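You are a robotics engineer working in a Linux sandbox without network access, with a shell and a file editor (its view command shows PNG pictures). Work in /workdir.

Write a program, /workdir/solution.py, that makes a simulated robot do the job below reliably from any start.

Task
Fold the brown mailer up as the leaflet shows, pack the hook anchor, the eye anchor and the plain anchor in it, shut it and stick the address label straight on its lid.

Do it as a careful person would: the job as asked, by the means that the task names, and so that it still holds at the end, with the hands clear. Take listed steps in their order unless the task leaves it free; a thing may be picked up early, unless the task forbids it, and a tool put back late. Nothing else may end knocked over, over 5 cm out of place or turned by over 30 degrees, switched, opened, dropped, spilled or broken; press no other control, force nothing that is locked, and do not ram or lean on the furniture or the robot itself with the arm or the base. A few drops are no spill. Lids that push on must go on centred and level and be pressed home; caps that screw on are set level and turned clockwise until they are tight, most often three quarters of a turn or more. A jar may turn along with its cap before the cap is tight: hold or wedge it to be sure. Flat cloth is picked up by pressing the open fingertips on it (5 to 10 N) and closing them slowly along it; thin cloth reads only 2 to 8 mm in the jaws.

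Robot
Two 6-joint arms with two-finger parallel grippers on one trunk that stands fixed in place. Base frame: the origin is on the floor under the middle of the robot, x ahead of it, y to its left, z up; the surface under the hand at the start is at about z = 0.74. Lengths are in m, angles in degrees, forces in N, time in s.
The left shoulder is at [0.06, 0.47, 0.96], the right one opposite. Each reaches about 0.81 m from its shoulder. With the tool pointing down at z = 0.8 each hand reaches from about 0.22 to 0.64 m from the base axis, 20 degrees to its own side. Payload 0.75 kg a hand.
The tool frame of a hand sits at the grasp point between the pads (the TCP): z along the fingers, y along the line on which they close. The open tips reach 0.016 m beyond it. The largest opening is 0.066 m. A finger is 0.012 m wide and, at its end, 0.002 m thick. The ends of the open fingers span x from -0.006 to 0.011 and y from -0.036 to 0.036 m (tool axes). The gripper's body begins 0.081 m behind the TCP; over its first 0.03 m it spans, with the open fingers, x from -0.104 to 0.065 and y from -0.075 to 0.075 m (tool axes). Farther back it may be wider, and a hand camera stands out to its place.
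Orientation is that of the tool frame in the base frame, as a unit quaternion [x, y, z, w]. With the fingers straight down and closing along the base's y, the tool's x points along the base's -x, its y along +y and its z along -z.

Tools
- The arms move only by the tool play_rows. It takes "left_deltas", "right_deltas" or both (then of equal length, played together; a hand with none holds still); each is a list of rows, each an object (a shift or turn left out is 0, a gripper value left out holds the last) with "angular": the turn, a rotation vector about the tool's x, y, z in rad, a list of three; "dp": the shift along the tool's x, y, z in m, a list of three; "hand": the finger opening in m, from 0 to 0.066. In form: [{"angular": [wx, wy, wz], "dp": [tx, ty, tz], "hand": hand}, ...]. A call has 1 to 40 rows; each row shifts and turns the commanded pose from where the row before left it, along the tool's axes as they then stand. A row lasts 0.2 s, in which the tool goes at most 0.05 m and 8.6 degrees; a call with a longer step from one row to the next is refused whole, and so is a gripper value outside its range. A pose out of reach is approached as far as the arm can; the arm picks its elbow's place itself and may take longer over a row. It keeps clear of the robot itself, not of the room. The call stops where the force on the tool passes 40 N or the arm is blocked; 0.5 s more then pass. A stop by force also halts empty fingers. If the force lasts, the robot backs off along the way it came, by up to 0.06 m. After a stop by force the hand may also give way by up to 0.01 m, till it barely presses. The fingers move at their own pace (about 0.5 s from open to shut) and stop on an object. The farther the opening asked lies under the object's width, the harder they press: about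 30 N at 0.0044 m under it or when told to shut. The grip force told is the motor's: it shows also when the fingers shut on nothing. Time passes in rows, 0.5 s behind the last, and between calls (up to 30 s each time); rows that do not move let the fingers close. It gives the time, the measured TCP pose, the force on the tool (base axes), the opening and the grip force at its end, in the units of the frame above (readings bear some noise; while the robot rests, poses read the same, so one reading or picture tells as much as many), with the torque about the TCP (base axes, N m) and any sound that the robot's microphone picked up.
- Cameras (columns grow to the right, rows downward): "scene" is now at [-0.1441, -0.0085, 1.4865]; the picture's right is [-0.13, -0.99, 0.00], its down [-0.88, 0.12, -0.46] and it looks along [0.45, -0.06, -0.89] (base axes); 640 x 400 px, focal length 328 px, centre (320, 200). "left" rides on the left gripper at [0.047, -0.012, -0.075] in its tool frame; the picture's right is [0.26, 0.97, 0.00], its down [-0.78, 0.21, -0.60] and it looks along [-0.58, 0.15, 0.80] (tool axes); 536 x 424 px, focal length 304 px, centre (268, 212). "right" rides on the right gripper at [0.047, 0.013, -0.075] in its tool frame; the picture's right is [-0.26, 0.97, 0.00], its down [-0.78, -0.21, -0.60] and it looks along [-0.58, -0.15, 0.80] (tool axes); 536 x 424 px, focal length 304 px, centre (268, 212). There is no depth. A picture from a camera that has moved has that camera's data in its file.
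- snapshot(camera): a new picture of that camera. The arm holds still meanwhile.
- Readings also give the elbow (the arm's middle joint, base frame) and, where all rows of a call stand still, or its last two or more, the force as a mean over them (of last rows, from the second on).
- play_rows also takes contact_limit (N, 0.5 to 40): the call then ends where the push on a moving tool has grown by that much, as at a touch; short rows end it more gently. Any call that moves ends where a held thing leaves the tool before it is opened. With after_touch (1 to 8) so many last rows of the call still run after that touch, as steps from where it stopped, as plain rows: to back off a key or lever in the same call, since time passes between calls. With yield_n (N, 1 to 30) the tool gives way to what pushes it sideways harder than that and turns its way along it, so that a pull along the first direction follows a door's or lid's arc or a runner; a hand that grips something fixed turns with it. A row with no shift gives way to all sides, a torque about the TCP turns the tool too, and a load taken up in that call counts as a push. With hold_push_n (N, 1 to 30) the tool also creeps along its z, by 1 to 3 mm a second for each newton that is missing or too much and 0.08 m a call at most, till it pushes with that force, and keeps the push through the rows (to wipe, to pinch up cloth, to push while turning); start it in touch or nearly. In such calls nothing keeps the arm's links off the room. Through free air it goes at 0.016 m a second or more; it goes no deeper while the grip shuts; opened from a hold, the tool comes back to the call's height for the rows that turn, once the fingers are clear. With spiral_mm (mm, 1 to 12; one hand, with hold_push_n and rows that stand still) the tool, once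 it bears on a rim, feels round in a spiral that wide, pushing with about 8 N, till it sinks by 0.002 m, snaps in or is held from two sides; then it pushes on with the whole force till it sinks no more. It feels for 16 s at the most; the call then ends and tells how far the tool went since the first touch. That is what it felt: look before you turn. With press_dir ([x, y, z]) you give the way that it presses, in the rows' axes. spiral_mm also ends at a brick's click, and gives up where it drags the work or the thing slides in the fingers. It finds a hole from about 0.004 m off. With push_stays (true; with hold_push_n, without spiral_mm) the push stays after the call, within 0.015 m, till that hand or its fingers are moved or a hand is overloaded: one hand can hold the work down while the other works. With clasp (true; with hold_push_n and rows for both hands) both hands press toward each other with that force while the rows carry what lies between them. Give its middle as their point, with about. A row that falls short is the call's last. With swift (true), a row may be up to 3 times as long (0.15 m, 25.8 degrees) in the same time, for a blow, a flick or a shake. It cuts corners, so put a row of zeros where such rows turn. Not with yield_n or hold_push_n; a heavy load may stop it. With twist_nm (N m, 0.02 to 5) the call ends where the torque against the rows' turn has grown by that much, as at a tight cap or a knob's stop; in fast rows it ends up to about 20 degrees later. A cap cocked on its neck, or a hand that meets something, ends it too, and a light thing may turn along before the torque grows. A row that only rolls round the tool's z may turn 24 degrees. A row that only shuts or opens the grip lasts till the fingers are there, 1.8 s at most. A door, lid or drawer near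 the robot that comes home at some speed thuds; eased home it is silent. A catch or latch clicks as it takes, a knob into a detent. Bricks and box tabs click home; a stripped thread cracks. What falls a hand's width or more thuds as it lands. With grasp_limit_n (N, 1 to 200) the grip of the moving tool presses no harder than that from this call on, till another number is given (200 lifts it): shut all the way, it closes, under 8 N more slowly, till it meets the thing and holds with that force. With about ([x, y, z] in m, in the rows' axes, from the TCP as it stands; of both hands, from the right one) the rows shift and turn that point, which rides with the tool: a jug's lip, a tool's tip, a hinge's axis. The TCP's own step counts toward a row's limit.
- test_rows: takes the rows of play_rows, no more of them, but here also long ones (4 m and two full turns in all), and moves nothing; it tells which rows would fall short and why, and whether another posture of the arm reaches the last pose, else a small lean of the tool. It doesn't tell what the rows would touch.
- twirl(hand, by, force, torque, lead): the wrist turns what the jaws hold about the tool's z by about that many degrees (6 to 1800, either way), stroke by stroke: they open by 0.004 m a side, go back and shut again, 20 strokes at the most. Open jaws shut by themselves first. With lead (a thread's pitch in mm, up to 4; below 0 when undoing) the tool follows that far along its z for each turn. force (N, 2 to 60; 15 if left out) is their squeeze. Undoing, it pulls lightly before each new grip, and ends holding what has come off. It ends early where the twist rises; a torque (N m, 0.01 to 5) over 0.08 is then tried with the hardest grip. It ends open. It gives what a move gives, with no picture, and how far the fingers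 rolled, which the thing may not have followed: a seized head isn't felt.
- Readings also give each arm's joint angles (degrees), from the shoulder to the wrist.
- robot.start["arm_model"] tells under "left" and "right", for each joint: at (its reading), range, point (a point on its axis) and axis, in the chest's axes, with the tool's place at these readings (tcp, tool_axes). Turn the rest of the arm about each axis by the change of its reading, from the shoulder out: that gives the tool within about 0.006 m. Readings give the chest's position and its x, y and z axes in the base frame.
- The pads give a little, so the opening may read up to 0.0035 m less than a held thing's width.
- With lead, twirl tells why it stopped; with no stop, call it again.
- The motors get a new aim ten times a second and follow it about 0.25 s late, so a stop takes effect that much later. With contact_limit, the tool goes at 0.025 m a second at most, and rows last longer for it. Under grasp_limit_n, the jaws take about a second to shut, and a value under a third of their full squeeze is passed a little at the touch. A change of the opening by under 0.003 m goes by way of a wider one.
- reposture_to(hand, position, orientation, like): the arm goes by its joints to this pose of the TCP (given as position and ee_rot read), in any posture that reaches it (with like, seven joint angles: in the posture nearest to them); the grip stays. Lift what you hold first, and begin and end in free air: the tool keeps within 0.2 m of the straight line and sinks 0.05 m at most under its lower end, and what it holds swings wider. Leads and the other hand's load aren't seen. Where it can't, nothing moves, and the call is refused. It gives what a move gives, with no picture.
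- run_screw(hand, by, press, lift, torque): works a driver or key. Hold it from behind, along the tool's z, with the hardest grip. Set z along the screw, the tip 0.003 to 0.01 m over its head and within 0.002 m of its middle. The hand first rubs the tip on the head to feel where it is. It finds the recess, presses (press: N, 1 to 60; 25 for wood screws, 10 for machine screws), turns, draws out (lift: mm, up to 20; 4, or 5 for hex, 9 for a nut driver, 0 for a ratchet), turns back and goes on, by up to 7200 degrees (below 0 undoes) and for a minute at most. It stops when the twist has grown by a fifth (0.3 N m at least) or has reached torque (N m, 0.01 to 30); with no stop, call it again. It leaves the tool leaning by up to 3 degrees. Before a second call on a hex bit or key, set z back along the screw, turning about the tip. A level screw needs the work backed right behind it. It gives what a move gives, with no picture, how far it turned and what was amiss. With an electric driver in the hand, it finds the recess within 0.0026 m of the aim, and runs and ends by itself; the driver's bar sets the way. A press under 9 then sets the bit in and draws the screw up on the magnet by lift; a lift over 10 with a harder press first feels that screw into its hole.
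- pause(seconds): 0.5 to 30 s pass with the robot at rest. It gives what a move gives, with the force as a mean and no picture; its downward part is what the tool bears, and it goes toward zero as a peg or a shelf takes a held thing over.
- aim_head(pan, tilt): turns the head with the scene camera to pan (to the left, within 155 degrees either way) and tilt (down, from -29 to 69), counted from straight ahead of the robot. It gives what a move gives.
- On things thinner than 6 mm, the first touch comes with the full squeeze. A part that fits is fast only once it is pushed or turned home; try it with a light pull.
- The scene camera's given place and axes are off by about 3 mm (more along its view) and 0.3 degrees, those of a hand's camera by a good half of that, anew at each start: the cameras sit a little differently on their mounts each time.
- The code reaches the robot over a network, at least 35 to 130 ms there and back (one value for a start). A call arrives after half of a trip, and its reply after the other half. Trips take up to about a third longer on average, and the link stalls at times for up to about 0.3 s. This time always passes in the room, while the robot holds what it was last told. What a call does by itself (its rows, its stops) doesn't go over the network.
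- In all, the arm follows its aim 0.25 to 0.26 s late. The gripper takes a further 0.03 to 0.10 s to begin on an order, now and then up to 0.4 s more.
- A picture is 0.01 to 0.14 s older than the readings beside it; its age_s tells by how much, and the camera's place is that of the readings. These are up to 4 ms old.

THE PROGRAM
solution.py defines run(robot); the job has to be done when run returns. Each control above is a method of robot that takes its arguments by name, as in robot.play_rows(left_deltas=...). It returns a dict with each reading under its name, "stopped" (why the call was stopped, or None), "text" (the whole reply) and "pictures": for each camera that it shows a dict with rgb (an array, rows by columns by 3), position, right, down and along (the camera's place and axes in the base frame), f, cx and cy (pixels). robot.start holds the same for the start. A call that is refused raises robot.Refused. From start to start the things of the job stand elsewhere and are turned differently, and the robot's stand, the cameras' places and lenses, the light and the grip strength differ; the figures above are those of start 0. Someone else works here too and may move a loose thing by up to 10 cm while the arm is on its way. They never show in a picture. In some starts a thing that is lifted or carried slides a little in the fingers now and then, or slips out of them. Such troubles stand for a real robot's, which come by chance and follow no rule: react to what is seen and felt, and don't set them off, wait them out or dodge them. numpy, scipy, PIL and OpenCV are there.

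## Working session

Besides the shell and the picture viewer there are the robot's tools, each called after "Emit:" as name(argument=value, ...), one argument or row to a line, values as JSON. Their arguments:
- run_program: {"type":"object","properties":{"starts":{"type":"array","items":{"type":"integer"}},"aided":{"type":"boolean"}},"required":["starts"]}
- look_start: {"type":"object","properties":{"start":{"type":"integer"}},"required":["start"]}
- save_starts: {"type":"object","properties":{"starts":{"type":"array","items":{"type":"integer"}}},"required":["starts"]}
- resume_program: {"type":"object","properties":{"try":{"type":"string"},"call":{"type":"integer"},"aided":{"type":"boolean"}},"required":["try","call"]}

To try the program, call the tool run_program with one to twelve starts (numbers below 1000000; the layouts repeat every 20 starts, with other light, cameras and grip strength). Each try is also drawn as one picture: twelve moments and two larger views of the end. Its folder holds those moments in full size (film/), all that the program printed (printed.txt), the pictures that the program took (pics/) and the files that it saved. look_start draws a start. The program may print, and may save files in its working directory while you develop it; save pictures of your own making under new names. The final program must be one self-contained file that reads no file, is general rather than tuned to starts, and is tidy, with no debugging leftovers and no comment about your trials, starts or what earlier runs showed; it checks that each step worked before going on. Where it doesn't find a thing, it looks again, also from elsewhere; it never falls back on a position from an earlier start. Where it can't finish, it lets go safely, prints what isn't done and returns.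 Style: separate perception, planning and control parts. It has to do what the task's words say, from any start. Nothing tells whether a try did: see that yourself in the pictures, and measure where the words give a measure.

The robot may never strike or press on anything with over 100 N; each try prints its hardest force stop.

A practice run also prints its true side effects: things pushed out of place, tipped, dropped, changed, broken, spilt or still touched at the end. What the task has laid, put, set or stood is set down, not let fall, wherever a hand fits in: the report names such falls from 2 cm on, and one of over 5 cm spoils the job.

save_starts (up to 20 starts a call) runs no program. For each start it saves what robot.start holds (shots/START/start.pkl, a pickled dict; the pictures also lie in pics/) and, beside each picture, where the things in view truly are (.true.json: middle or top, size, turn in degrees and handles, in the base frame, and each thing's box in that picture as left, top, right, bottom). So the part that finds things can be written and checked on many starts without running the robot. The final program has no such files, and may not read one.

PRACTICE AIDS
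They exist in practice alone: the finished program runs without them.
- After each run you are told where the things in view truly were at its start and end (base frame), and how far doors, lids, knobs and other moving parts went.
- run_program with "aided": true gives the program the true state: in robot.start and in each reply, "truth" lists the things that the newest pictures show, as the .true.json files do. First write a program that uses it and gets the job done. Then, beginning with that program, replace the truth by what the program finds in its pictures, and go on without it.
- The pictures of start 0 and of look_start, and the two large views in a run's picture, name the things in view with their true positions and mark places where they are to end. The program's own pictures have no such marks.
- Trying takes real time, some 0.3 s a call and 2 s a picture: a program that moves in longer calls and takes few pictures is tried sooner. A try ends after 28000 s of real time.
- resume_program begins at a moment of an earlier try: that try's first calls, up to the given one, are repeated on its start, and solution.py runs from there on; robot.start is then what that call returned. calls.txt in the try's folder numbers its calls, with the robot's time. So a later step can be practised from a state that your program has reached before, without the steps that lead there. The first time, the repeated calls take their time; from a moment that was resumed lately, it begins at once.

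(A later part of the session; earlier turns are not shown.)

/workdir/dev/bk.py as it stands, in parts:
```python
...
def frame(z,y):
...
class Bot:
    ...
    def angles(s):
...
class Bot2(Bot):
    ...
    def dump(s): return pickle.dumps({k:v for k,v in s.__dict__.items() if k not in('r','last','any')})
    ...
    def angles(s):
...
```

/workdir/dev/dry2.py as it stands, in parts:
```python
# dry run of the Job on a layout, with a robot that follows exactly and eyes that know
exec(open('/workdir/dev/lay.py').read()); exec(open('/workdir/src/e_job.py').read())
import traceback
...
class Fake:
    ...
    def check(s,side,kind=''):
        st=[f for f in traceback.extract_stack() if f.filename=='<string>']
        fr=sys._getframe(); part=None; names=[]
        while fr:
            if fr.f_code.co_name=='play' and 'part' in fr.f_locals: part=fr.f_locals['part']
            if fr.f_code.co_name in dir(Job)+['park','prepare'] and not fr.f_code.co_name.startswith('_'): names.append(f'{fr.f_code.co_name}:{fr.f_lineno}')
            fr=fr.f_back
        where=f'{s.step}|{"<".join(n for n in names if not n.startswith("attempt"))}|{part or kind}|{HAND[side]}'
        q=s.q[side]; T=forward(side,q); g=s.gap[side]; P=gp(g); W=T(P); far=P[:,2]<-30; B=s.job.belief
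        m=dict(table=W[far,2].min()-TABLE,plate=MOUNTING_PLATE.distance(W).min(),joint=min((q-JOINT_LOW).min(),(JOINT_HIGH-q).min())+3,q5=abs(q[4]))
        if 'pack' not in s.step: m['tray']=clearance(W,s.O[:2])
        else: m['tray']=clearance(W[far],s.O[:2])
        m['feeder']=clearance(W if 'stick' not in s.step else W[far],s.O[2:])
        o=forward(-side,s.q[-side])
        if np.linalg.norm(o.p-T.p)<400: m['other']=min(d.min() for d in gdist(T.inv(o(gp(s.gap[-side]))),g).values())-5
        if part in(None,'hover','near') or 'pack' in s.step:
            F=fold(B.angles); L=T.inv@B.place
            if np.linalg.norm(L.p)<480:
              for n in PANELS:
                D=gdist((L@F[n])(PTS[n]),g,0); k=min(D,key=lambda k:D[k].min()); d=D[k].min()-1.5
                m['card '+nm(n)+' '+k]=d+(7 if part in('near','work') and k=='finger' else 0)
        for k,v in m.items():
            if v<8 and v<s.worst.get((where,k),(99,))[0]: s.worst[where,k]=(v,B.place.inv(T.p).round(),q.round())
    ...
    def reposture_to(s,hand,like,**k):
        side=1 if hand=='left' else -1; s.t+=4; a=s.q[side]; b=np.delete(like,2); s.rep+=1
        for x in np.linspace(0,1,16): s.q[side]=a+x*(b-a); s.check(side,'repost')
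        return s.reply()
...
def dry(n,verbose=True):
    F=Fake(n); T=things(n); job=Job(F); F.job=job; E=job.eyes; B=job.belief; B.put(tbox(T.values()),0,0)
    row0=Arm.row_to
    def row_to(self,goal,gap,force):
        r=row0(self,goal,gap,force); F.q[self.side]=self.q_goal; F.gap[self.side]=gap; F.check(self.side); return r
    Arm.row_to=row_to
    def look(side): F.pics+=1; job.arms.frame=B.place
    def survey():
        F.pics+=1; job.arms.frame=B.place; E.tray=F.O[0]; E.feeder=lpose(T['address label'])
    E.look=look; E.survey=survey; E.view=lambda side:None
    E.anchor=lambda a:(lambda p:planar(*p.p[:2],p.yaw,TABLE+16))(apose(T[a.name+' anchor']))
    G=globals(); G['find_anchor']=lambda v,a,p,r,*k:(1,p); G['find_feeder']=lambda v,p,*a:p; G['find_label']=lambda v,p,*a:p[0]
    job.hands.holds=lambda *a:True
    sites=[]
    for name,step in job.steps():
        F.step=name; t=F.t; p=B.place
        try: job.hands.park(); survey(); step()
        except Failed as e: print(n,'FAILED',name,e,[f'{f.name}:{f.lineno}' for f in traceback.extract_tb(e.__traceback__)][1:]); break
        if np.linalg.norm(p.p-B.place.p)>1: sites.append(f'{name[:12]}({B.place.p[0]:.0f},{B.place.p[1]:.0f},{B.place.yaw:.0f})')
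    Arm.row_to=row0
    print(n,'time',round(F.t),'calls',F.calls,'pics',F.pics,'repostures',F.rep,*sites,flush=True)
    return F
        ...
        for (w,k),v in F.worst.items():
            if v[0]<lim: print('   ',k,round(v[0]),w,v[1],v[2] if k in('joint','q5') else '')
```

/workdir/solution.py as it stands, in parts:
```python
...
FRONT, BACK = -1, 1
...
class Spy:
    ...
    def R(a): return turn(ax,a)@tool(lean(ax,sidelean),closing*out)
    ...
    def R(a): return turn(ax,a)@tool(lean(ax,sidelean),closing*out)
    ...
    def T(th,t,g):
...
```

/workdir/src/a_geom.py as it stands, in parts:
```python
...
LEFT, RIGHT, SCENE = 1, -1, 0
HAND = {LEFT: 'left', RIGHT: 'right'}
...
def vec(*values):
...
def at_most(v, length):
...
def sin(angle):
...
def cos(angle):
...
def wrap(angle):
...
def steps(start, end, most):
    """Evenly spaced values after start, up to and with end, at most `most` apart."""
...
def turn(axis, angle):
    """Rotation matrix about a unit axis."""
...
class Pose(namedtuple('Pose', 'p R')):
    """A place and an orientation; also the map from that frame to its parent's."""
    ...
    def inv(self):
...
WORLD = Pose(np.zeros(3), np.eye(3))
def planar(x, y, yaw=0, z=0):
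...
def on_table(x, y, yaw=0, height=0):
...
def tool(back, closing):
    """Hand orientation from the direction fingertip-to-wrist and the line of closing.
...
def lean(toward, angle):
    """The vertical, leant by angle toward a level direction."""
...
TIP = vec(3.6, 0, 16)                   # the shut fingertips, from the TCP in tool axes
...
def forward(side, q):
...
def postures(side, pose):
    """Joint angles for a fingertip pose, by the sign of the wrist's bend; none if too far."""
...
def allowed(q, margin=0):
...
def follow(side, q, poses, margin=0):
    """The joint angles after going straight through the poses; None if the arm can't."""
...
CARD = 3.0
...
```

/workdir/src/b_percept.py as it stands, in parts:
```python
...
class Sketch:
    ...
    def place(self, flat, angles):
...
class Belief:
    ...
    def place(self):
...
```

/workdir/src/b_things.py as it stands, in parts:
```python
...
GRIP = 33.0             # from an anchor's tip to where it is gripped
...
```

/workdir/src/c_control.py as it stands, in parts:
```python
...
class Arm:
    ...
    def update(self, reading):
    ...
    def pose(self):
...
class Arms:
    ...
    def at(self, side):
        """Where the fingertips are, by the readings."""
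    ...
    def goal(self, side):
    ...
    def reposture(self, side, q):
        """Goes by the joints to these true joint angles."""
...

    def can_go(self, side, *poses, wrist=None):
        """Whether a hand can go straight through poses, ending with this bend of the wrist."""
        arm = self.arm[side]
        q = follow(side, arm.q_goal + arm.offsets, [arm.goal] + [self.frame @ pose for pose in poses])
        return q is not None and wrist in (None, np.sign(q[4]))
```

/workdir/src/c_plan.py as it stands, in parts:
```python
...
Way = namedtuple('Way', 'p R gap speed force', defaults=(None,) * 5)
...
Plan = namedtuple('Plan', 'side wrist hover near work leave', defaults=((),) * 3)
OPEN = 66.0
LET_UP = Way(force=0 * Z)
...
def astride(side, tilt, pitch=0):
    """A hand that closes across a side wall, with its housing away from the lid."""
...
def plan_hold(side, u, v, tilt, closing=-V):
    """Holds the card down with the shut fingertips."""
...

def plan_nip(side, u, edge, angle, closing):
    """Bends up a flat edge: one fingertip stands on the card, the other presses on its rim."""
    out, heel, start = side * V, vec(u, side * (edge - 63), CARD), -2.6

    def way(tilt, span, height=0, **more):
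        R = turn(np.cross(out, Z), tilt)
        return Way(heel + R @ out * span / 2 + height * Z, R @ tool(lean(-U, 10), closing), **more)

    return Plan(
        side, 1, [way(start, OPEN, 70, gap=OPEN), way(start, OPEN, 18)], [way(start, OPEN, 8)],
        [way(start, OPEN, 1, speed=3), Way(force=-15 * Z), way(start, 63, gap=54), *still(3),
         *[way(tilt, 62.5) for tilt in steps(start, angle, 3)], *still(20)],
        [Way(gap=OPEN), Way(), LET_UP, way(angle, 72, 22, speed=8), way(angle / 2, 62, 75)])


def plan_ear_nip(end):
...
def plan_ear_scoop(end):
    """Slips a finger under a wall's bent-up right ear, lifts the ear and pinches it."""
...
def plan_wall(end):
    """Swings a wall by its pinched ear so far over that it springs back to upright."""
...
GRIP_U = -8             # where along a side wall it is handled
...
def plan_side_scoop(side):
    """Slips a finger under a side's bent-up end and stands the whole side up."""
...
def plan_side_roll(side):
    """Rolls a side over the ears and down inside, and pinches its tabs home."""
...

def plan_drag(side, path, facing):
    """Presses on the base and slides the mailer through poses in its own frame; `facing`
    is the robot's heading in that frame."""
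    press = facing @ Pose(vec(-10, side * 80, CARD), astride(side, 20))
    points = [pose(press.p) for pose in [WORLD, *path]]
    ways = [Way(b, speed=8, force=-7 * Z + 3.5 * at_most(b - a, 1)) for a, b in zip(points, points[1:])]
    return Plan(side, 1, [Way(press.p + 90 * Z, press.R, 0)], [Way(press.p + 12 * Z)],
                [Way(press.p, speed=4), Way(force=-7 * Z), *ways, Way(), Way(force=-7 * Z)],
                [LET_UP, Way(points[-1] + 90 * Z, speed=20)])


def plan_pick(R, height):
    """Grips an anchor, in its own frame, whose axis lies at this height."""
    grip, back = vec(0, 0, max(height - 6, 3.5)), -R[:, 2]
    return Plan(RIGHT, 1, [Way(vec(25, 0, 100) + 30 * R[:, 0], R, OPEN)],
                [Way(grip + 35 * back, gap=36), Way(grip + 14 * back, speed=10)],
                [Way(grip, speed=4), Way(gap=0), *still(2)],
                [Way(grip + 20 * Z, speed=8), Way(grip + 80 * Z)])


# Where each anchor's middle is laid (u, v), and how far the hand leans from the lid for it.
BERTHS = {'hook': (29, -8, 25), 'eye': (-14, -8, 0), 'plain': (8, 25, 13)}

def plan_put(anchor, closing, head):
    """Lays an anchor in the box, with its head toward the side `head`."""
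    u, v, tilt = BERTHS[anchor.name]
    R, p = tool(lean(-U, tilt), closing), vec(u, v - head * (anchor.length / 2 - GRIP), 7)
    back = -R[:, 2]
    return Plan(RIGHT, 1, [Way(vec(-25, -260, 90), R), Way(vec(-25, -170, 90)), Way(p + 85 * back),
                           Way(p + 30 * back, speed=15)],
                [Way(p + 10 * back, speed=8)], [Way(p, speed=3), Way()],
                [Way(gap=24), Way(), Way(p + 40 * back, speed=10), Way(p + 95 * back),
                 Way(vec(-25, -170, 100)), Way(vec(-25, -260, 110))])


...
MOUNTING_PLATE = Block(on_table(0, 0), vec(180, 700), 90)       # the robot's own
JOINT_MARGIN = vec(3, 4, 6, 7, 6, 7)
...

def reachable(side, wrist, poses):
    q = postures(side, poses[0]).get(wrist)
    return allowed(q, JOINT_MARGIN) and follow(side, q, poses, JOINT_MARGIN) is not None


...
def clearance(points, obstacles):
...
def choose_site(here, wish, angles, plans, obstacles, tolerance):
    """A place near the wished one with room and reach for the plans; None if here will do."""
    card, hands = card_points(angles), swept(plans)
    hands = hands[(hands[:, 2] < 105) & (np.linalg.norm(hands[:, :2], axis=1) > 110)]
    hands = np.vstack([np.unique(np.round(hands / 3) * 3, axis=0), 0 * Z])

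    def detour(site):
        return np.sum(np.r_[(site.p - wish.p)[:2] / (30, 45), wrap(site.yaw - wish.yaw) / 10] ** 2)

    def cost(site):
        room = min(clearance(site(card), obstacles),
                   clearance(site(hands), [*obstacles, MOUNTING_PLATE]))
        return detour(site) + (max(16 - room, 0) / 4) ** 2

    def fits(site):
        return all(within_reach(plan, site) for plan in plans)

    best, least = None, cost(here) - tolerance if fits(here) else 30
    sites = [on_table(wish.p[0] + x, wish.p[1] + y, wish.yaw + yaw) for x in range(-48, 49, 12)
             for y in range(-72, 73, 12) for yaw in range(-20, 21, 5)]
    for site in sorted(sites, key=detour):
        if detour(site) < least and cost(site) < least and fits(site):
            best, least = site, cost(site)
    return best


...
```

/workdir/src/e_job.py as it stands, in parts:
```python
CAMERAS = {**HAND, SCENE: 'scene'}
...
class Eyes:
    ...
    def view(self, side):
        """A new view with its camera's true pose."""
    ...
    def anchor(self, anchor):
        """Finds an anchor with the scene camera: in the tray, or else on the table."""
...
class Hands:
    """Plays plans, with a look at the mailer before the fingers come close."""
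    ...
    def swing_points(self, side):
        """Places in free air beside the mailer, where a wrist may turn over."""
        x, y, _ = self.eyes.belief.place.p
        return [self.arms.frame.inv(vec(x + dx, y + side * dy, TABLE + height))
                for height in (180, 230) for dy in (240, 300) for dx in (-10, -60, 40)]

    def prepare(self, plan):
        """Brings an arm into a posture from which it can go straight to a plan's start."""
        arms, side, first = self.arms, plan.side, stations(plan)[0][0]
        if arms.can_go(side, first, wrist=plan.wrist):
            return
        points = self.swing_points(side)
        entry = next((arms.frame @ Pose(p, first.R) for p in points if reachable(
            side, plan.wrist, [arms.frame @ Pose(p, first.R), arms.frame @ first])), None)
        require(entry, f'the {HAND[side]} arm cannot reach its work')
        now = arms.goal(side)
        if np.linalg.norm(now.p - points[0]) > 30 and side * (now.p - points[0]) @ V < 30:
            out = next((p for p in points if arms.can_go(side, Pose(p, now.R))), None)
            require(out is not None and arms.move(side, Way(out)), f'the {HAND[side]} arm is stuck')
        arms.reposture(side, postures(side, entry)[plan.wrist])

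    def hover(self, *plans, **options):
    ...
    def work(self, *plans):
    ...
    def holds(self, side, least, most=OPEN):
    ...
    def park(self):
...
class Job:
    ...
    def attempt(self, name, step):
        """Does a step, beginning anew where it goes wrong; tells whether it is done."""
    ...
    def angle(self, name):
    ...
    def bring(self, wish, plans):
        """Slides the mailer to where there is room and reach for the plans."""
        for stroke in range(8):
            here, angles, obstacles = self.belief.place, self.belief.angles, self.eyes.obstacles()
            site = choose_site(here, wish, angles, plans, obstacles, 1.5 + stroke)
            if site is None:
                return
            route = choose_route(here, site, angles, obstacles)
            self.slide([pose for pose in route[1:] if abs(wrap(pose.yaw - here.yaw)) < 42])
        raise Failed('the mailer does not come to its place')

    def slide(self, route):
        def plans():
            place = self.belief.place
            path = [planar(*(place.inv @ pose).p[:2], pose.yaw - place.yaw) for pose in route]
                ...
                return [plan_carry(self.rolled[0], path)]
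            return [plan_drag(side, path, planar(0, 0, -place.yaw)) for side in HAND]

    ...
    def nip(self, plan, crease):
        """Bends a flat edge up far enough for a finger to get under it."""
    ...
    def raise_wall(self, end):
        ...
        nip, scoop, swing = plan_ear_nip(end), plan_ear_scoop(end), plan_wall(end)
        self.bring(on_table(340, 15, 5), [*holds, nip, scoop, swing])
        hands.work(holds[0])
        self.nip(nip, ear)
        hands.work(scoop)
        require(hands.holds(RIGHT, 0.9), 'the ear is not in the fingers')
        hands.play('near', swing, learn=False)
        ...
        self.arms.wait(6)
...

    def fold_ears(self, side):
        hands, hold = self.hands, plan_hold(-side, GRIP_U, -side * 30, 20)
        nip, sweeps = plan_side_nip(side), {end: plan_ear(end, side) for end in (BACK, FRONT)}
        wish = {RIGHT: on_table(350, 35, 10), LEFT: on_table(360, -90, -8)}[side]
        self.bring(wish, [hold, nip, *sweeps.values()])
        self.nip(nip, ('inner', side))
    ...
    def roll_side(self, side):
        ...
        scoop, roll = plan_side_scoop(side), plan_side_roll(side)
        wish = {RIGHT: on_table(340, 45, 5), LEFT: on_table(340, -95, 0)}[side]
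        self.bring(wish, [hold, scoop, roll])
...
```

```bash
cd /workdir; python3 - <<'E'
s=open('src/c_plan.py').read()
a=s.index("def plan_drag"); b=s.index("def plan_pick")
s=s[:a]+'''def plan_drag(side, path, facing, aside):
    """Presses on the card, so far aside of its middle, and slides the mailer through poses
    in its own frame; `facing` is the hands' heading in that frame."""
    press = facing @ Pose(vec(-15, side * aside, CARD), astride(side, 20))
    points = [pose(press.p) for pose in [WORLD, *path]]
    ways = [Way(b, speed=8, force=-7 * Z + 3.5 * at_most(b - a, 1)) for a, b in zip(points, points[1:])]
    return Plan(side, 1, [Way(press.p + 90 * Z, press.R, OPEN)],
                [Way(press.p + 60 * Z, gap=0), Way(press.p + 12 * Z)],
                [Way(press.p, speed=4), Way(force=-7 * Z), *ways, Way(), Way(force=-7 * Z)],
                [LET_UP, Way(points[-1] + 90 * Z, speed=20)])


'''+s[b:]
s=s.replace('''# Where each anchor's middle is laid (u, v), and how far the hand leans from the lid for it.
BERTHS = {'hook': (29, -8, 25), 'eye': (-14, -8, 0), 'plain': (8, 25, 13)}''','''# Where each anchor's middle is laid (toward the lid, and toward its head), and how far the
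# hand leans from the lid for it.
BERTHS = {'hook': (29, 8, 26), 'eye': (-12, 8, 2), 'plain': (8, -25, 15)}''')
s=s.replace("vec(u, v - head * (anchor.length / 2 - GRIP), 7)","vec(u, head * (v + GRIP - anchor.length / 2), 7)")
s=s.replace("def plan_nip(side,",'''def plan_side_hold(side):
    """The other hand holds the base down while a side is worked on."""
    return plan_hold(-side, -13, -side * 35, 20)


def plan_nip(side,''')
open('src/c_plan.py','w').write(s)
s=open('src/e_job.py').read()
s=s.replace("plan_hold(-side, GRIP_U, -side * 30, 20)","plan_side_hold(side)")
s=s.replace('''        hands.work(holds[0])
        self.nip(nip, ear)
''','''        self.nip(nip, ear)
        hands.work(holds[0])
''')
s=s.replace('''            return [plan_drag(side, path, planar(0, 0, -place.yaw)) for side in HAND]''','''            if self.angle('front') > 30:
                return [plan_drag(side, path, WORLD, 130) for side in HAND]
            return [plan_drag(side, path, planar(0, 0, -place.yaw), 80) for side in HAND]''')
s=s.replace('''        self.bring(wish, [hold, nip, *sweeps.values()])''','''        later = [plan_side_scoop(side), plan_side_roll(side)] if not self.rolled else []
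        self.bring(wish, [hold, nip, *sweeps.values(), *later])''')
s=s.replace("{RIGHT: on_table(350, 35, 10), LEFT: on_table(360, -90, -8)}","{RIGHT: on_table(345, 40, 5), LEFT: on_table(355, -90, -5)}")
s=s.replace("{RIGHT: on_table(340, 45, 5), LEFT: on_table(340, -95, 0)}","{RIGHT: on_table(345, 40, 5), LEFT: on_table(350, -95, -5)}")
open('src/e_job.py','w').write(s)
s=open('dev/dry2.py').read()
s=s.replace("for x in np.linspace(0,1,16): s.q[side]=a+x*(b-a); s.check(side,'repost')","""A,B_=forward(side,a)(-TIP),forward(side,b)(-TIP)
        for x in np.linspace(0,1,16):
            s.q[side]=a+x*(b-a); s.check(side,'repost'); p=forward(side,s.q[side])(-TIP); d=np.linalg.norm(np.linspace(A,B_,20)-p,axis=1).min()
            if 200-d<s.worst.get((s.step,'dev'),(20,))[0]: s.worst[s.step,'dev']=(200-d,a.round(),b.round())""")
s=s.replace("q5=abs(q[4]))","q5=abs(q[4]) if kind!='repost' else 99)").replace("v[2] if k in('joint','q5')","v[2] if k in('joint','q5','dev')")
s=s.replace("    for name,step in job.steps():\n","    for name,step in job.steps():\n        if B.angles['back']>50 and 'label' not in name: B.angles['back']=84\n")
open('dev/dry2.py','w').write(s)
E
cat > src/z_dev.py <<'E'


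# ---------------------------------------------------------------- development harness
import pickle, glob, sys, time, traceback
np.set_printoptions(precision=1,suppress=True,linewidth=200)
SH={'front wall':('F','front'),'back wall':('B','back'),'lid':('Lid','lid'),'tuck flap':('T','flap'),'left front ear':('lfe',('ear',-1,1)),'right front ear':('rfe',('ear',-1,-1)),'left back ear':('lbe',('ear',1,1)),'right back ear':('rbe',('ear',1,-1)),'left outer wall':('Lo',('outer',1)),'right outer wall':('Ro',('outer',-1)),'left wall top':('Lt',('top',1)),'right wall top':('Rt',('top',-1)),'left inner wall':('Li',('inner',1)),'right inner wall':('Ri',('inner',-1)),'left lid wing':('lw',('wing',1)),'right lid wing':('rw',('wing',-1))}
class Spy:
    def __init__(s,robot,n=0):
        s.r=robot; s.start=robot.start; s.n=n; s.Refused=robot.Refused; s.T={}; s.seen=set(); s.note(robot.start); s.last=robot.start
    def note(s,r):
        if 'truth' in r:
            s.seen={t['name'] for t in r['truth']}
            for t in r['truth']: s.T[t['name']]=t
    def __getattr__(s,k):
        f=getattr(s.r,k)
        def g(**a):
            try: r=f(**a)
            except s.Refused as e: print('  !! refused',k,str(e)[:300]); raise
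            s.n+=1; s.note(r); s.last=r
            x=[l for l in r['text'].split('\n') if any(w in l for w in('short','sound','click','thud','heard'))]
            if r['stopped'] or x: print('  !!',s.n,(r['stopped'] or '')[:130],[l[:150] for l in x if l not in (r['stopped'] or '')])
            return r
        return g
    def box(s):
        t=s.T['brown mailer']; return on_table(1000*t['centre'][0],1000*t['centre'][1],t['yaw']+90)
CLASSES={c.__name__:c for c in (Arm,Arms,Eyes,Hands,Belief,Job,Pose,Block)}
def pack(x):
    if isinstance(x,(Pose,Block)): return {'@nt':type(x).__name__,'v':[pack(v) for v in x]}
    if isinstance(x,dict): return {k:pack(v) for k,v in x.items()}
    if isinstance(x,list): return [pack(v) for v in x]
    if isinstance(x,(Arm,Belief)): return {'@ob':type(x).__name__,'v':pack(x.__dict__)}
    return x
def unpack(x):
    if isinstance(x,dict) and '@nt' in x: return CLASSES[x['@nt']](*map(unpack,x['v']))
    if isinstance(x,dict) and '@ob' in x: o=object.__new__(CLASSES[x['@ob']]); o.__dict__=unpack(x['v']); return o
    if isinstance(x,dict): return {k:unpack(v) for k,v in x.items()}
    if isinstance(x,list): return [unpack(v) for v in x]
    return x
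def plain(o): return pack({k:v for k,v in o.__dict__.items() if not isinstance(v,(Spy,Arms,Eyes,Hands,Belief))})
def save(job,index):
    s=job.arms.robot
    pickle.dump(dict(arms=plain(job.arms),eyes=plain(job.eyes),job=plain(job),belief=pack(job.belief.__dict__),T=s.T,index=index),open(f'st{s.n}.pkl','wb'))
def load(robot,run_,n):
    d=pickle.load(open(glob.glob(f'/workdir/runs/{run_}*/st{n}.pkl')[0],'rb')); job=Job(Spy(robot,n)); job.arms.robot.T={**d['T'],**job.arms.robot.T}
    for k,o in (('arms',job.arms),('eyes',job.eyes),('job',job),('belief',job.belief)): o.__dict__.update(unpack(d[k]))
    return job,d['index']
def report(B,s,before=None):
    o=''
    if 'brown mailer' in s.seen:
        t=s.box(); e=t.inv@B.place; o+=f' err({e.p[0]:.1f},{e.p[1]:.1f},{e.p[2]:.1f},{e.yaw:.1f}) at({t.p[0]:.0f},{t.p[1]:.0f},{wrap(t.yaw):.0f})'
        if s.T['brown mailer']['tilt']: o+=f" TILT{s.T['brown mailer']['tilt']}"
    for k,(v,key) in SH.items():
        if 'brown mailer '+k in s.seen:
            t=s.T['brown mailer '+k]['now']; b=B.angles[key]
            if abs(t-b)>3 or (before is not None and before[key]>3.9): o+=f" {v}{b:.0f}/{t:.0f}"+('?' if B.doubts[key]>5 else '')
    return o
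LAST={}
_track=track
def track(*a,**k):
    LAST['fit']=f=_track(*a,**k); return f
def logged(name):
    f=getattr(Belief,name)
    def g(self,view,*a):
        s=LAST['spy']; before=dict(self.doubts); state=pack(dict(self.__dict__)); t=time.process_time(); LAST['depth']=LAST.get('depth',0)+1
        state=pickle.loads(pickle.dumps(state))
        try: ok=f(self,view,*a)
        finally: LAST['depth']-=1
        if not LAST['depth']:
            fit=LAST['fit']; who='search' if name=='search' else CAMERAS[a[0]]
            pickle.dump(dict(belief=state,args=pack(list(a)),T=s.T,seen=s.seen,kind=name),open(f'v{s.n}.pkl','wb'))
            print(f"{s.n} {who} {'ok' if ok else 'NO'} {fit.score:.2f}/{fit.pieces}"+report(self,s,before)+(f' {time.process_time()-t:.0f}s' if name=='search' else ''))
        return ok
    setattr(Belief,name,g)
logged('see'); logged('search')
_play=Hands.play
def play(self,part,*plans,**k):
    try: _play(self,part,*plans,**k)
    finally:
        if part in LOGPARTS:
            A=self.arms; fr=sys._getframe(1); names=[]
            while fr and fr.f_code.co_name!='attempt': names.append(f'{fr.f_code.co_name}:{fr.f_lineno}'); fr=fr.f_back
            o=f'{A.robot.n}   {part} {names[-1] if names else ""}'
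            for p in plans:
                side=p.side; x=A.at(side).p; e=x-A.goal(side).p; F=A.frame.R.T@A.arm[side].felt
                o+=f" {HAND[side][0]}({x[0]:.0f},{x[1]:.0f},{x[2]:.0f}) e({e[0]:.1f},{e[1]:.1f},{e[2]:.1f}) F({F[0]:.0f},{F[1]:.0f},{F[2]:.0f}) w{A.arm[side].width:.1f}"
            print(o)
Hands.play=play; LOGPARTS=('work','near')
def spy_on(name,truth):
    f=globals()[name]
    def g(view,*a,**k):
        r=f(view,*a,**k); s=LAST['spy']; score,pose=r if name=='find_anchor' else (0,r)
        if name!='find_feeder' or a:
            pickle.dump(dict(pose=pack(view.pose),args=pack([tuple(x)[:1] if isinstance(x,Anchor) else x for x in a]),T=s.T,kind=name),open(f'f{s.n}.pkl','wb'))
        t=truth(s,a); o=''
        if pose is not None and t is not None: e=t.inv@pose; o=f'err({e.p[0]:.1f},{e.p[1]:.1f},{e.p[2]:.1f},{e.yaw:.1f})'
        if name!='find_feeder' or a or pose is None or (t is not None and np.linalg.norm(e.p)>8): print(f'{s.n} {name} {score:.2f}',None if pose is None else pose.p.round(),o)
        return r
    globals()[name]=g
def t_anchor(s,a):
    if a[0].name+' anchor' not in s.seen: return None
    t=s.T[a[0].name+' anchor']; d=vec(cos(t['yaw']),sin(t['yaw']),0); return Pose(1000*vec(*t['centre'])+(33-a[0].length/2)*d,turn(Z,t['yaw']))
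def t_label(s,a):
    if 'address label' not in s.seen: return None
    t=s.T['address label']; return Pose(1000*vec(*t['centre']),turn(Z,t['yaw']+90))
spy_on('find_anchor',t_anchor); spy_on('find_feeder',t_label); spy_on('find_label',t_label)
def run(robot):
    job,first=load(robot,*RESUME) if RESUME else (Job(Spy(robot)),0)
    s=LAST['spy']=job.arms.robot; steps_=job.steps(); summary=[]
    for index in range(first,len(steps_)):
        name,step=steps_[index]
        if UNTIL and UNTIL in name: break
        save(job,index); print(f'## {s.n} {name} t={s.last["clock"]:.0f}'); count=[0]
        def counted(): count[0]+=1; step()
        try: ok=job.attempt(name,counted)
        except Exception: traceback.print_exc(file=sys.stdout); ok=False
        if count[0]!=1 or not ok: summary.append(f'{name} x{count[0]}'+('' if ok else ' FAILED'))
        if not ok: break
    else: index+=1
    save(job,index)
    try: job.hands.park()
    except Exception as e: print(e)
    print('\n'*3+' '*2200); print('END',s.n,f'step {index}/{len(steps_)} t={s.last["clock"]:.0f}',summary)
E
cat > mk.sh <<'E'
#!/bin/bash
# usage: mk.sh "RESUME" "UNTIL"   |   mk.sh final
cd /workdir
cat src/a_geom.py src/b_percept.py src/b_things.py src/c_plan.py src/c_control.py src/e_job.py > solution.py
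if [ "$1" != final ]; then cat src/z_dev.py >> solution.py; echo "RESUME=${1:-None}; UNTIL=${2:-None}; $3" >> solution.py; fi
python3 -m py_compile solution.py && wc -l solution.py
E
export OMP_NUM_THREADS=1; (timeout 280 python3 dev/dry2.py 3 10 16 19 >/tmp/a 2>&1 & timeout 280 python3 dev/dry2.py 3 5 15 1 > /tmp/b 2>&1; wait); cat /tmp/a /tmp/b | grep -v "base finger" | cut -c1-260
```

```text
10 time 989 calls 286 pics 97 repostures 29 raise the fr(340,3,10) fold the ear(333,64,10) fold the ear(367,-102,-10) roll the sid(338,-107,-5) seat the sid(390,-25,-0)
    plate -5 raise the front wall|slide:238<bring:221<raise_wall:257|work|left [-79.   8.   3.] 
    plate -5 raise the front wall|slide:238<bring:221<raise_wall:257|leave|left [-61. -21.   3.] 
    plate -4 raise the front wall|slide:238<bring:221<raise_wall:257|work|right [ 63. -51.   3.] 
    other -1 raise the back wall|raise_wall:259|hover|left [ 5. 20. 95.] 
    other -3 raise the back wall|raise_wall:259|near|left [ 5. 20. 45.] 
    dev -3 raise the back wall [ 51.   5. 110. -19.  68.  47.] [  19.   11.  110. -141.  -76.  150.]
    plate -1 fold the ears in on the right|slide:238<bring:221<fold_ears:283|work|left [-11. 191.   3.] 
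    plate -1 fold the ears in on the right|slide:238<bring:221<fold_ears:283|leave|left [-11. 191.   3.] 
    dev -20 roll the side on the right [ 10. -15. 114.   0.  81.  10.] [  32.    3.  118. -140.  -52.   -1.]
    other 0 roll the side on the right|roll_side:306|work|right [ -8. -95.  30.] 
    other 0 roll the side on the right|roll_side:307|leave|right [ -8. -95.  30.] 
    dev -23 roll the side on the left [ 10. -15. 114.   0.  81.  10.] [  39.    6.  114. -142.  -47.   10.]
    other 0 roll the side on the left|roll_side:306|work|left [-8. 95. 30.] 
    other 0 roll the side on the left|roll_side:307|leave|left [-8. 95. 30.] 
16 time 924 calls 269 pics 92 repostures 26 raise the fr(352,15,5) raise the ba(328,27,5) fold the ear(369,28,0) roll the sid(345,28,0) fold the ear(367,-90,-10) seat the sid(390,-25,-0)
    other -1 raise the back wall|raise_wall:259|hover|left [ 5. 20. 95.] 
    other -3 raise the back wall|raise_wall:259|near|left [ 5. 20. 45.] 
    dev 1 raise the back wall [ 54.   8. 106. -18.  71.  55.] [  23.    9.  113. -137.  -70.  155.]
    dev -5 roll the side on the right [ 10. -15. 114.   0.  81.  10.] [  27.   -1.  124. -140.  -49.    3.]
    other 0 roll the side on the right|roll_side:306|work|right [ -8. -95.  30.] 
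    other 0 roll the side on the right|roll_side:307|leave|right [ -8. -95.  30.] 
    dev -33 roll the side on the left [ 10. -15. 114.   0.  81.  10.] [  33.   10.  109. -142.  -54.    2.]
    other 0 roll the side on the left|roll_side:306|work|left [-8. 95. 30.] 
    other 0 roll the side on the left|roll_side:307|leave|left [-8. 95. 30.] 
19 FAILED fold the ears in on the right a pose is out of the left arm's reach ['fold_ears:283', 'bring:221', 'slide:238', 'play:98', 'play:160', 'send:136', 'rows:130', 'row_to:60', 'row_to:53']
19 time 218 calls 67 pics 30 repostures 7 raise the fr(340,27,5) raise the ba(328,27,5)
    plate -5 raise the front wall|slide:238<bring:221<raise_wall:257|work|left [-22.  78.   3.] 
    plate -5 raise the front wall|slide:238<bring:221<raise_wall:257|work|right [19.  2.  3.] 
    other -1 raise the back wall|raise_wall:259|hover|left [ 5. 20. 95.] 
    other -3 raise the back wall|raise_wall:259|near|left [ 5. 20. 45.] 
    dev 1 raise the back wall [ 54.   8. 106. -18.  71.  55.] [  23.    9.  113. -137.  -70.  155.]
5 time 960 calls 280 pics 94 repostures 30 raise the fr(352,3,5) raise the ba(340,3,10) fold the ear(381,4,-5) roll the sid(345,4,-5) fold the ear(367,-90,-10) roll the sid(350,-107,-5) seat the sid(390,-25,-0)
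    plate -1 raise the front wall|slide:238<bring:221<raise_wall:257|work|left [-2. 81.  3.] 
    plate -2 raise the front wall|slide:238<bring:221<raise_wall:257|work|right [-27. -77.   3.] 
    other -1 raise the back wall|raise_wall:259|hover|left [ 5. 20. 95.] 
    other -3 raise the back wall|raise_wall:259|near|left [ 5. 20. 45.] 
    dev -3 raise the back wall [ 51.   5. 110. -19.  68.  47.] [  19.   11.  110. -141.  -76.  150.]
    feeder 2 fold the ears in on the right|slide:238<bring:221<fold_ears:283|work|left [ 60. 123.   3.] 
    feeder 2 fold the ears in on the right|slide:238<bring:221<fold_ears:283|leave|left [ 60. 123.   3.] 
    feeder 2 roll the side on the right|slide:238<bring:221<roll_side:299|near|left [-15. 130.  15.] 
    feeder 2 roll the side on the right|slide:238<bring:221<roll_side:299|work|left [-15. 130.   3.] 
    other 0 roll the side on the right|roll_side:306|work|right [ -8. -95.  30.] 
    other 0 roll the side on the right|roll_side:307|leave|right [ -8. -95.  30.] 
    dev -26 roll the side on the left [ 10. -15. 114.   0.  81.  10.] [  37.    8.  112. -142.  -48.   10.]
    other 0 roll the side on the left|roll_side:306|work|left [-8. 95. 30.] 
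    other 0 roll the side on the left|roll_side:307|leave|left [-8. 95. 30.] 
15 FAILED raise the back wall a pose is out of the right arm's reach ['raise_wall:257', 'bring:221', 'slide:238', 'play:98', 'play:160', 'send:136', 'rows:130', 'row_to:60', 'row_to:53']
15 time 112 calls 33 pics 20 repostures 3 raise the fr(328,15,15)
1 FAILED fold the ears in on the right a pose is out of the left arm's reach ['fold_ears:283', 'bring:221', 'slide:238', 'play:98', 'play:160', 'send:136', 'rows:130', 'row_to:60', 'row_to:53']
1 time 179 calls 56 pics 27 repostures 3 raise the fr(340,3,10)
    plate -5 raise the front wall|slide:238<bring:221<raise_wall:257|work|left [19. 94.  3.] 
    plate -5 raise the front wall|slide:238<bring:221<raise_wall:257|work|right [-25. -78.   3.] 
    other -1 raise the back wall|raise_wall:259|hover|left [ 5. 20. 95.] 
    other -3 raise the back wall|raise_wall:259|near|left [ 5. 20. 45.] 
    dev -3 raise the back wall [ 51.   5. 110. -19.  68.  47.] [  19.   11.  110. -141.  -76.  150.]
    plate -5 fold the ears in on the right|slide:238<bring:221<fold_ears:283|work|left [-45. 177.   3.] 
```

```bash
cd /workdir; python3 - <<'E'
s=open('src/c_plan.py').read()
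s=s.replace('''def plan_drag(side, path, facing, aside):
    """Presses on the card, so far aside of its middle, and slides the mailer through poses
    in its own frame; `facing` is the hands' heading in that frame."""
    press = facing @ Pose(vec(-15, side * aside, CARD), astride(side, 20))
''','''def plan_drag(side, path, facing=None):
    """Presses on the card and slides the mailer through poses in its own frame. A blank that
    is still flat may lie any way; `facing` is then the robot's heading in that frame."""
    press = (facing @ Pose(vec(0, side * 80, CARD), tool(lean(side * V, 20), V)) if facing
             else Pose(vec(-12, side * 135, CARD), astride(side, 0)))
''')
s=s.replace('''    def cost(site):
        room = min(clearance(site(card), obstacles),
                   clearance(site(hands), [*obstacles, MOUNTING_PLATE]))
        return detour(site) + (max(16 - room, 0) / 4) ** 2
''','''    def crowding(site):
        room = min(clearance(site(card), obstacles),
                   clearance(site(hands), [*obstacles, MOUNTING_PLATE]))
        return (max(16 - room, 0) / 4) ** 2
''')
s=s.replace("best, least = None, cost(here) - tolerance if fits(here) else 30","best, least = None, crowding(here) + detour(here) / 2 - tolerance if fits(here) else 30")
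s=s.replace('''        if detour(site) < least and cost(site) < least and fits(site):
            best, least = site, cost(site)''','''        if detour(site) >= least:
            break
        cost = detour(site) + crowding(site)
        if cost < least and fits(site):
            best, least = site, cost''')
open('src/c_plan.py','w').write(s)
s=open('src/e_job.py').read()
s=s.replace('''                return [plan_drag(side, path, WORLD, 130) for side in HAND]
            return [plan_drag(side, path, planar(0, 0, -place.yaw), 80) for side in HAND]''','''                return [plan_drag(side, path) for side in HAND]
            return [plan_drag(side, path, planar(0, 0, -place.yaw)) for side in HAND]''')
s=s.replace('''        self.bring(on_table(340, 15, 5), [*holds, nip, scoop, swing])
        self.nip(nip, ear)
        hands.work(holds[0])
        hands.work(scoop)
''','''        later = [plan_ear_nip(BACK), plan_ear_scoop(BACK), plan_wall(BACK)] if end == FRONT else []
        self.bring(on_table(340, 15, 5), [*holds, nip, scoop, swing, *later])
        self.nip(nip, ear)
        hands.prepare(scoop)
        hands.play('hover', scoop._replace(hover=scoop.hover[:1]))
        hands.work(holds[0])
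        hands.work(scoop)
''')
s=s.replace("obstacles, 1.5 + stroke)","obstacles, 2 + stroke)")
s=s.replace('''        arms.reposture(side, postures(side, entry)[plan.wrist])''','''        arms.turn_over(side, postures(side, entry)[plan.wrist])''')
open('src/e_job.py','w').write(s)
s=open('src/c_control.py').read()
s=s.replace('''    def can_go(''','''    def turn_over(self, side, q):
        """Goes to these joint angles at once, or in two swings if one would be too wide."""
        try:
            self.reposture(side, q)
        except self.robot.Refused:
            halfway = (self.arm[side].q + q) / 2
            halfway[4] = np.copysign(max(abs(halfway[4]), 15), halfway[4])
            self.reposture(side, halfway)
            self.reposture(side, q)

    def can_go(''')
open('src/c_control.py','w').write(s)
E
export OMP_NUM_THREADS=1; (timeout 280 python3 dev/dry2.py 0 10 16 19 >/tmp/a 2>&1 & timeout 280 python3 dev/dry2.py 0 5 15 1 > /tmp/b 2>&1; wait); cat /tmp/a /tmp/b | grep -v "base finger\| dev " | cut -c1-260
```

```text
10 time 930 calls 275 pics 97 repostures 22 raise the fr(340,3,10) fold the ear(333,64,10) fold the ear(367,-102,-10) roll the sid(338,-107,-5) seat the sid(390,-25,-0)
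    other 0 roll the side on the right|roll_side:309|work|right [ -8. -95.  30.] 
    other 0 roll the side on the right|roll_side:310|leave|right [ -8. -95.  30.] 
    other 0 roll the side on the left|roll_side:309|work|left [-8. 95. 30.] 
    other 0 roll the side on the left|roll_side:310|leave|left [-8. 95. 30.] 
16 time 890 calls 263 pics 89 repostures 24 raise the fr(328,15,15) raise the ba(328,27,5) fold the ear(369,28,0) fold the ear(367,-90,-10) seat the sid(390,-25,-0)
    other 0 roll the side on the right|roll_side:309|work|right [ -8. -95.  30.] 
    other 0 roll the side on the right|roll_side:310|leave|right [ -8. -95.  30.] 
    other 0 roll the side on the left|roll_side:309|work|left [-8. 95. 30.] 
    other 0 roll the side on the left|roll_side:310|leave|left [-8. 95. 30.] 
19 time 910 calls 270 pics 91 repostures 26 raise the fr(328,27,10) fold the ear(333,64,10) fold the ear(355,-102,-15) roll the sid(350,-95,0) seat the sid(390,-25,0)
    other 0 roll the side on the right|roll_side:309|work|right [ -8. -95.  30.] 
    other 0 roll the side on the right|roll_side:310|leave|right [ -8. -95.  30.] 
    other 0 roll the side on the left|roll_side:309|work|left [-8. 95. 30.] 
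    other 0 roll the side on the left|roll_side:310|leave|left [-8. 95. 30.] 
5 time 915 calls 269 pics 91 repostures 25 raise the fr(352,3,5) raise the ba(340,3,10) fold the ear(381,4,-5) fold the ear(367,-90,-10) roll the sid(350,-107,-5) seat the sid(390,-25,-0)
    other 0 roll the side on the right|roll_side:309|work|right [ -8. -95.  30.] 
    other 0 roll the side on the right|roll_side:310|leave|right [ -8. -95.  30.] 
    other 0 roll the side on the left|roll_side:309|work|left [-8. 95. 30.] 
    other 0 roll the side on the left|roll_side:310|leave|left [-8. 95. 30.] 
15 FAILED roll the side on the left the right arm cannot reach its work ['roll_side:303', 'work:137', 'approach:132', 'hover:124', 'prepare:115', 'require:86']
15 time 547 calls 164 pics 59 repostures 20 raise the fr(328,15,15) raise the ba(316,15,10) fold the ear(393,-20,-10) roll the sid(381,-32,-15) fold the ear(367,-102,-10)
    other 0 roll the side on the right|roll_side:309|work|right [ -8. -95.  30.] 
    other 0 roll the side on the right|roll_side:310|leave|right [ -8. -95.  30.] 
1 time 902 calls 265 pics 91 repostures 23 raise the fr(340,3,10) fold the ear(333,88,15) roll the sid(309,40,0) fold the ear(355,-102,-15) roll the sid(338,-95,0) seat the sid(390,-25,0)
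    other 0 roll the side on the right|roll_side:309|work|right [ -8. -95.  30.] 
    other 0 roll the side on the right|roll_side:310|leave|right [ -8. -95.  30.] 
    other 0 roll the side on the left|roll_side:309|work|left [-8. 95. 30.] 
    other 0 roll the side on the left|roll_side:310|leave|left [-8. 95. 30.] 
```

```bash
cd /workdir; python3 - <<'E'
s=open('src/c_plan.py').read()
s=s.replace('''def reachable(side, wrist, poses):
    q = postures(side, poses[0]).get(wrist)
    return allowed(q, JOINT_MARGIN) and follow(side, q, poses, JOINT_MARGIN) is not None''','''def reachable(side, wrist, poses, margin=JOINT_MARGIN):
    q = postures(side, poses[0]).get(wrist)
    return allowed(q, margin) and follow(side, q, poses, margin) is not None''')
open('src/c_plan.py','w').write(s)
s=open('src/e_job.py').read()
s=s.replace("arms.frame @ first])), None)","arms.frame @ first], 3)), None)")
s=s.replace("for height in (180, 230) for dy in (240, 300) for dx in (-10, -60, 40)]","for height in (180, 230) for dy in (240, 300, 190) for dx in (-10, -60, -110, 40)]")
open('src/e_job.py','w').write(s)
E
./mk.sh None "'fold the ears in on the right'"
```

```text
2111 solution.py
```

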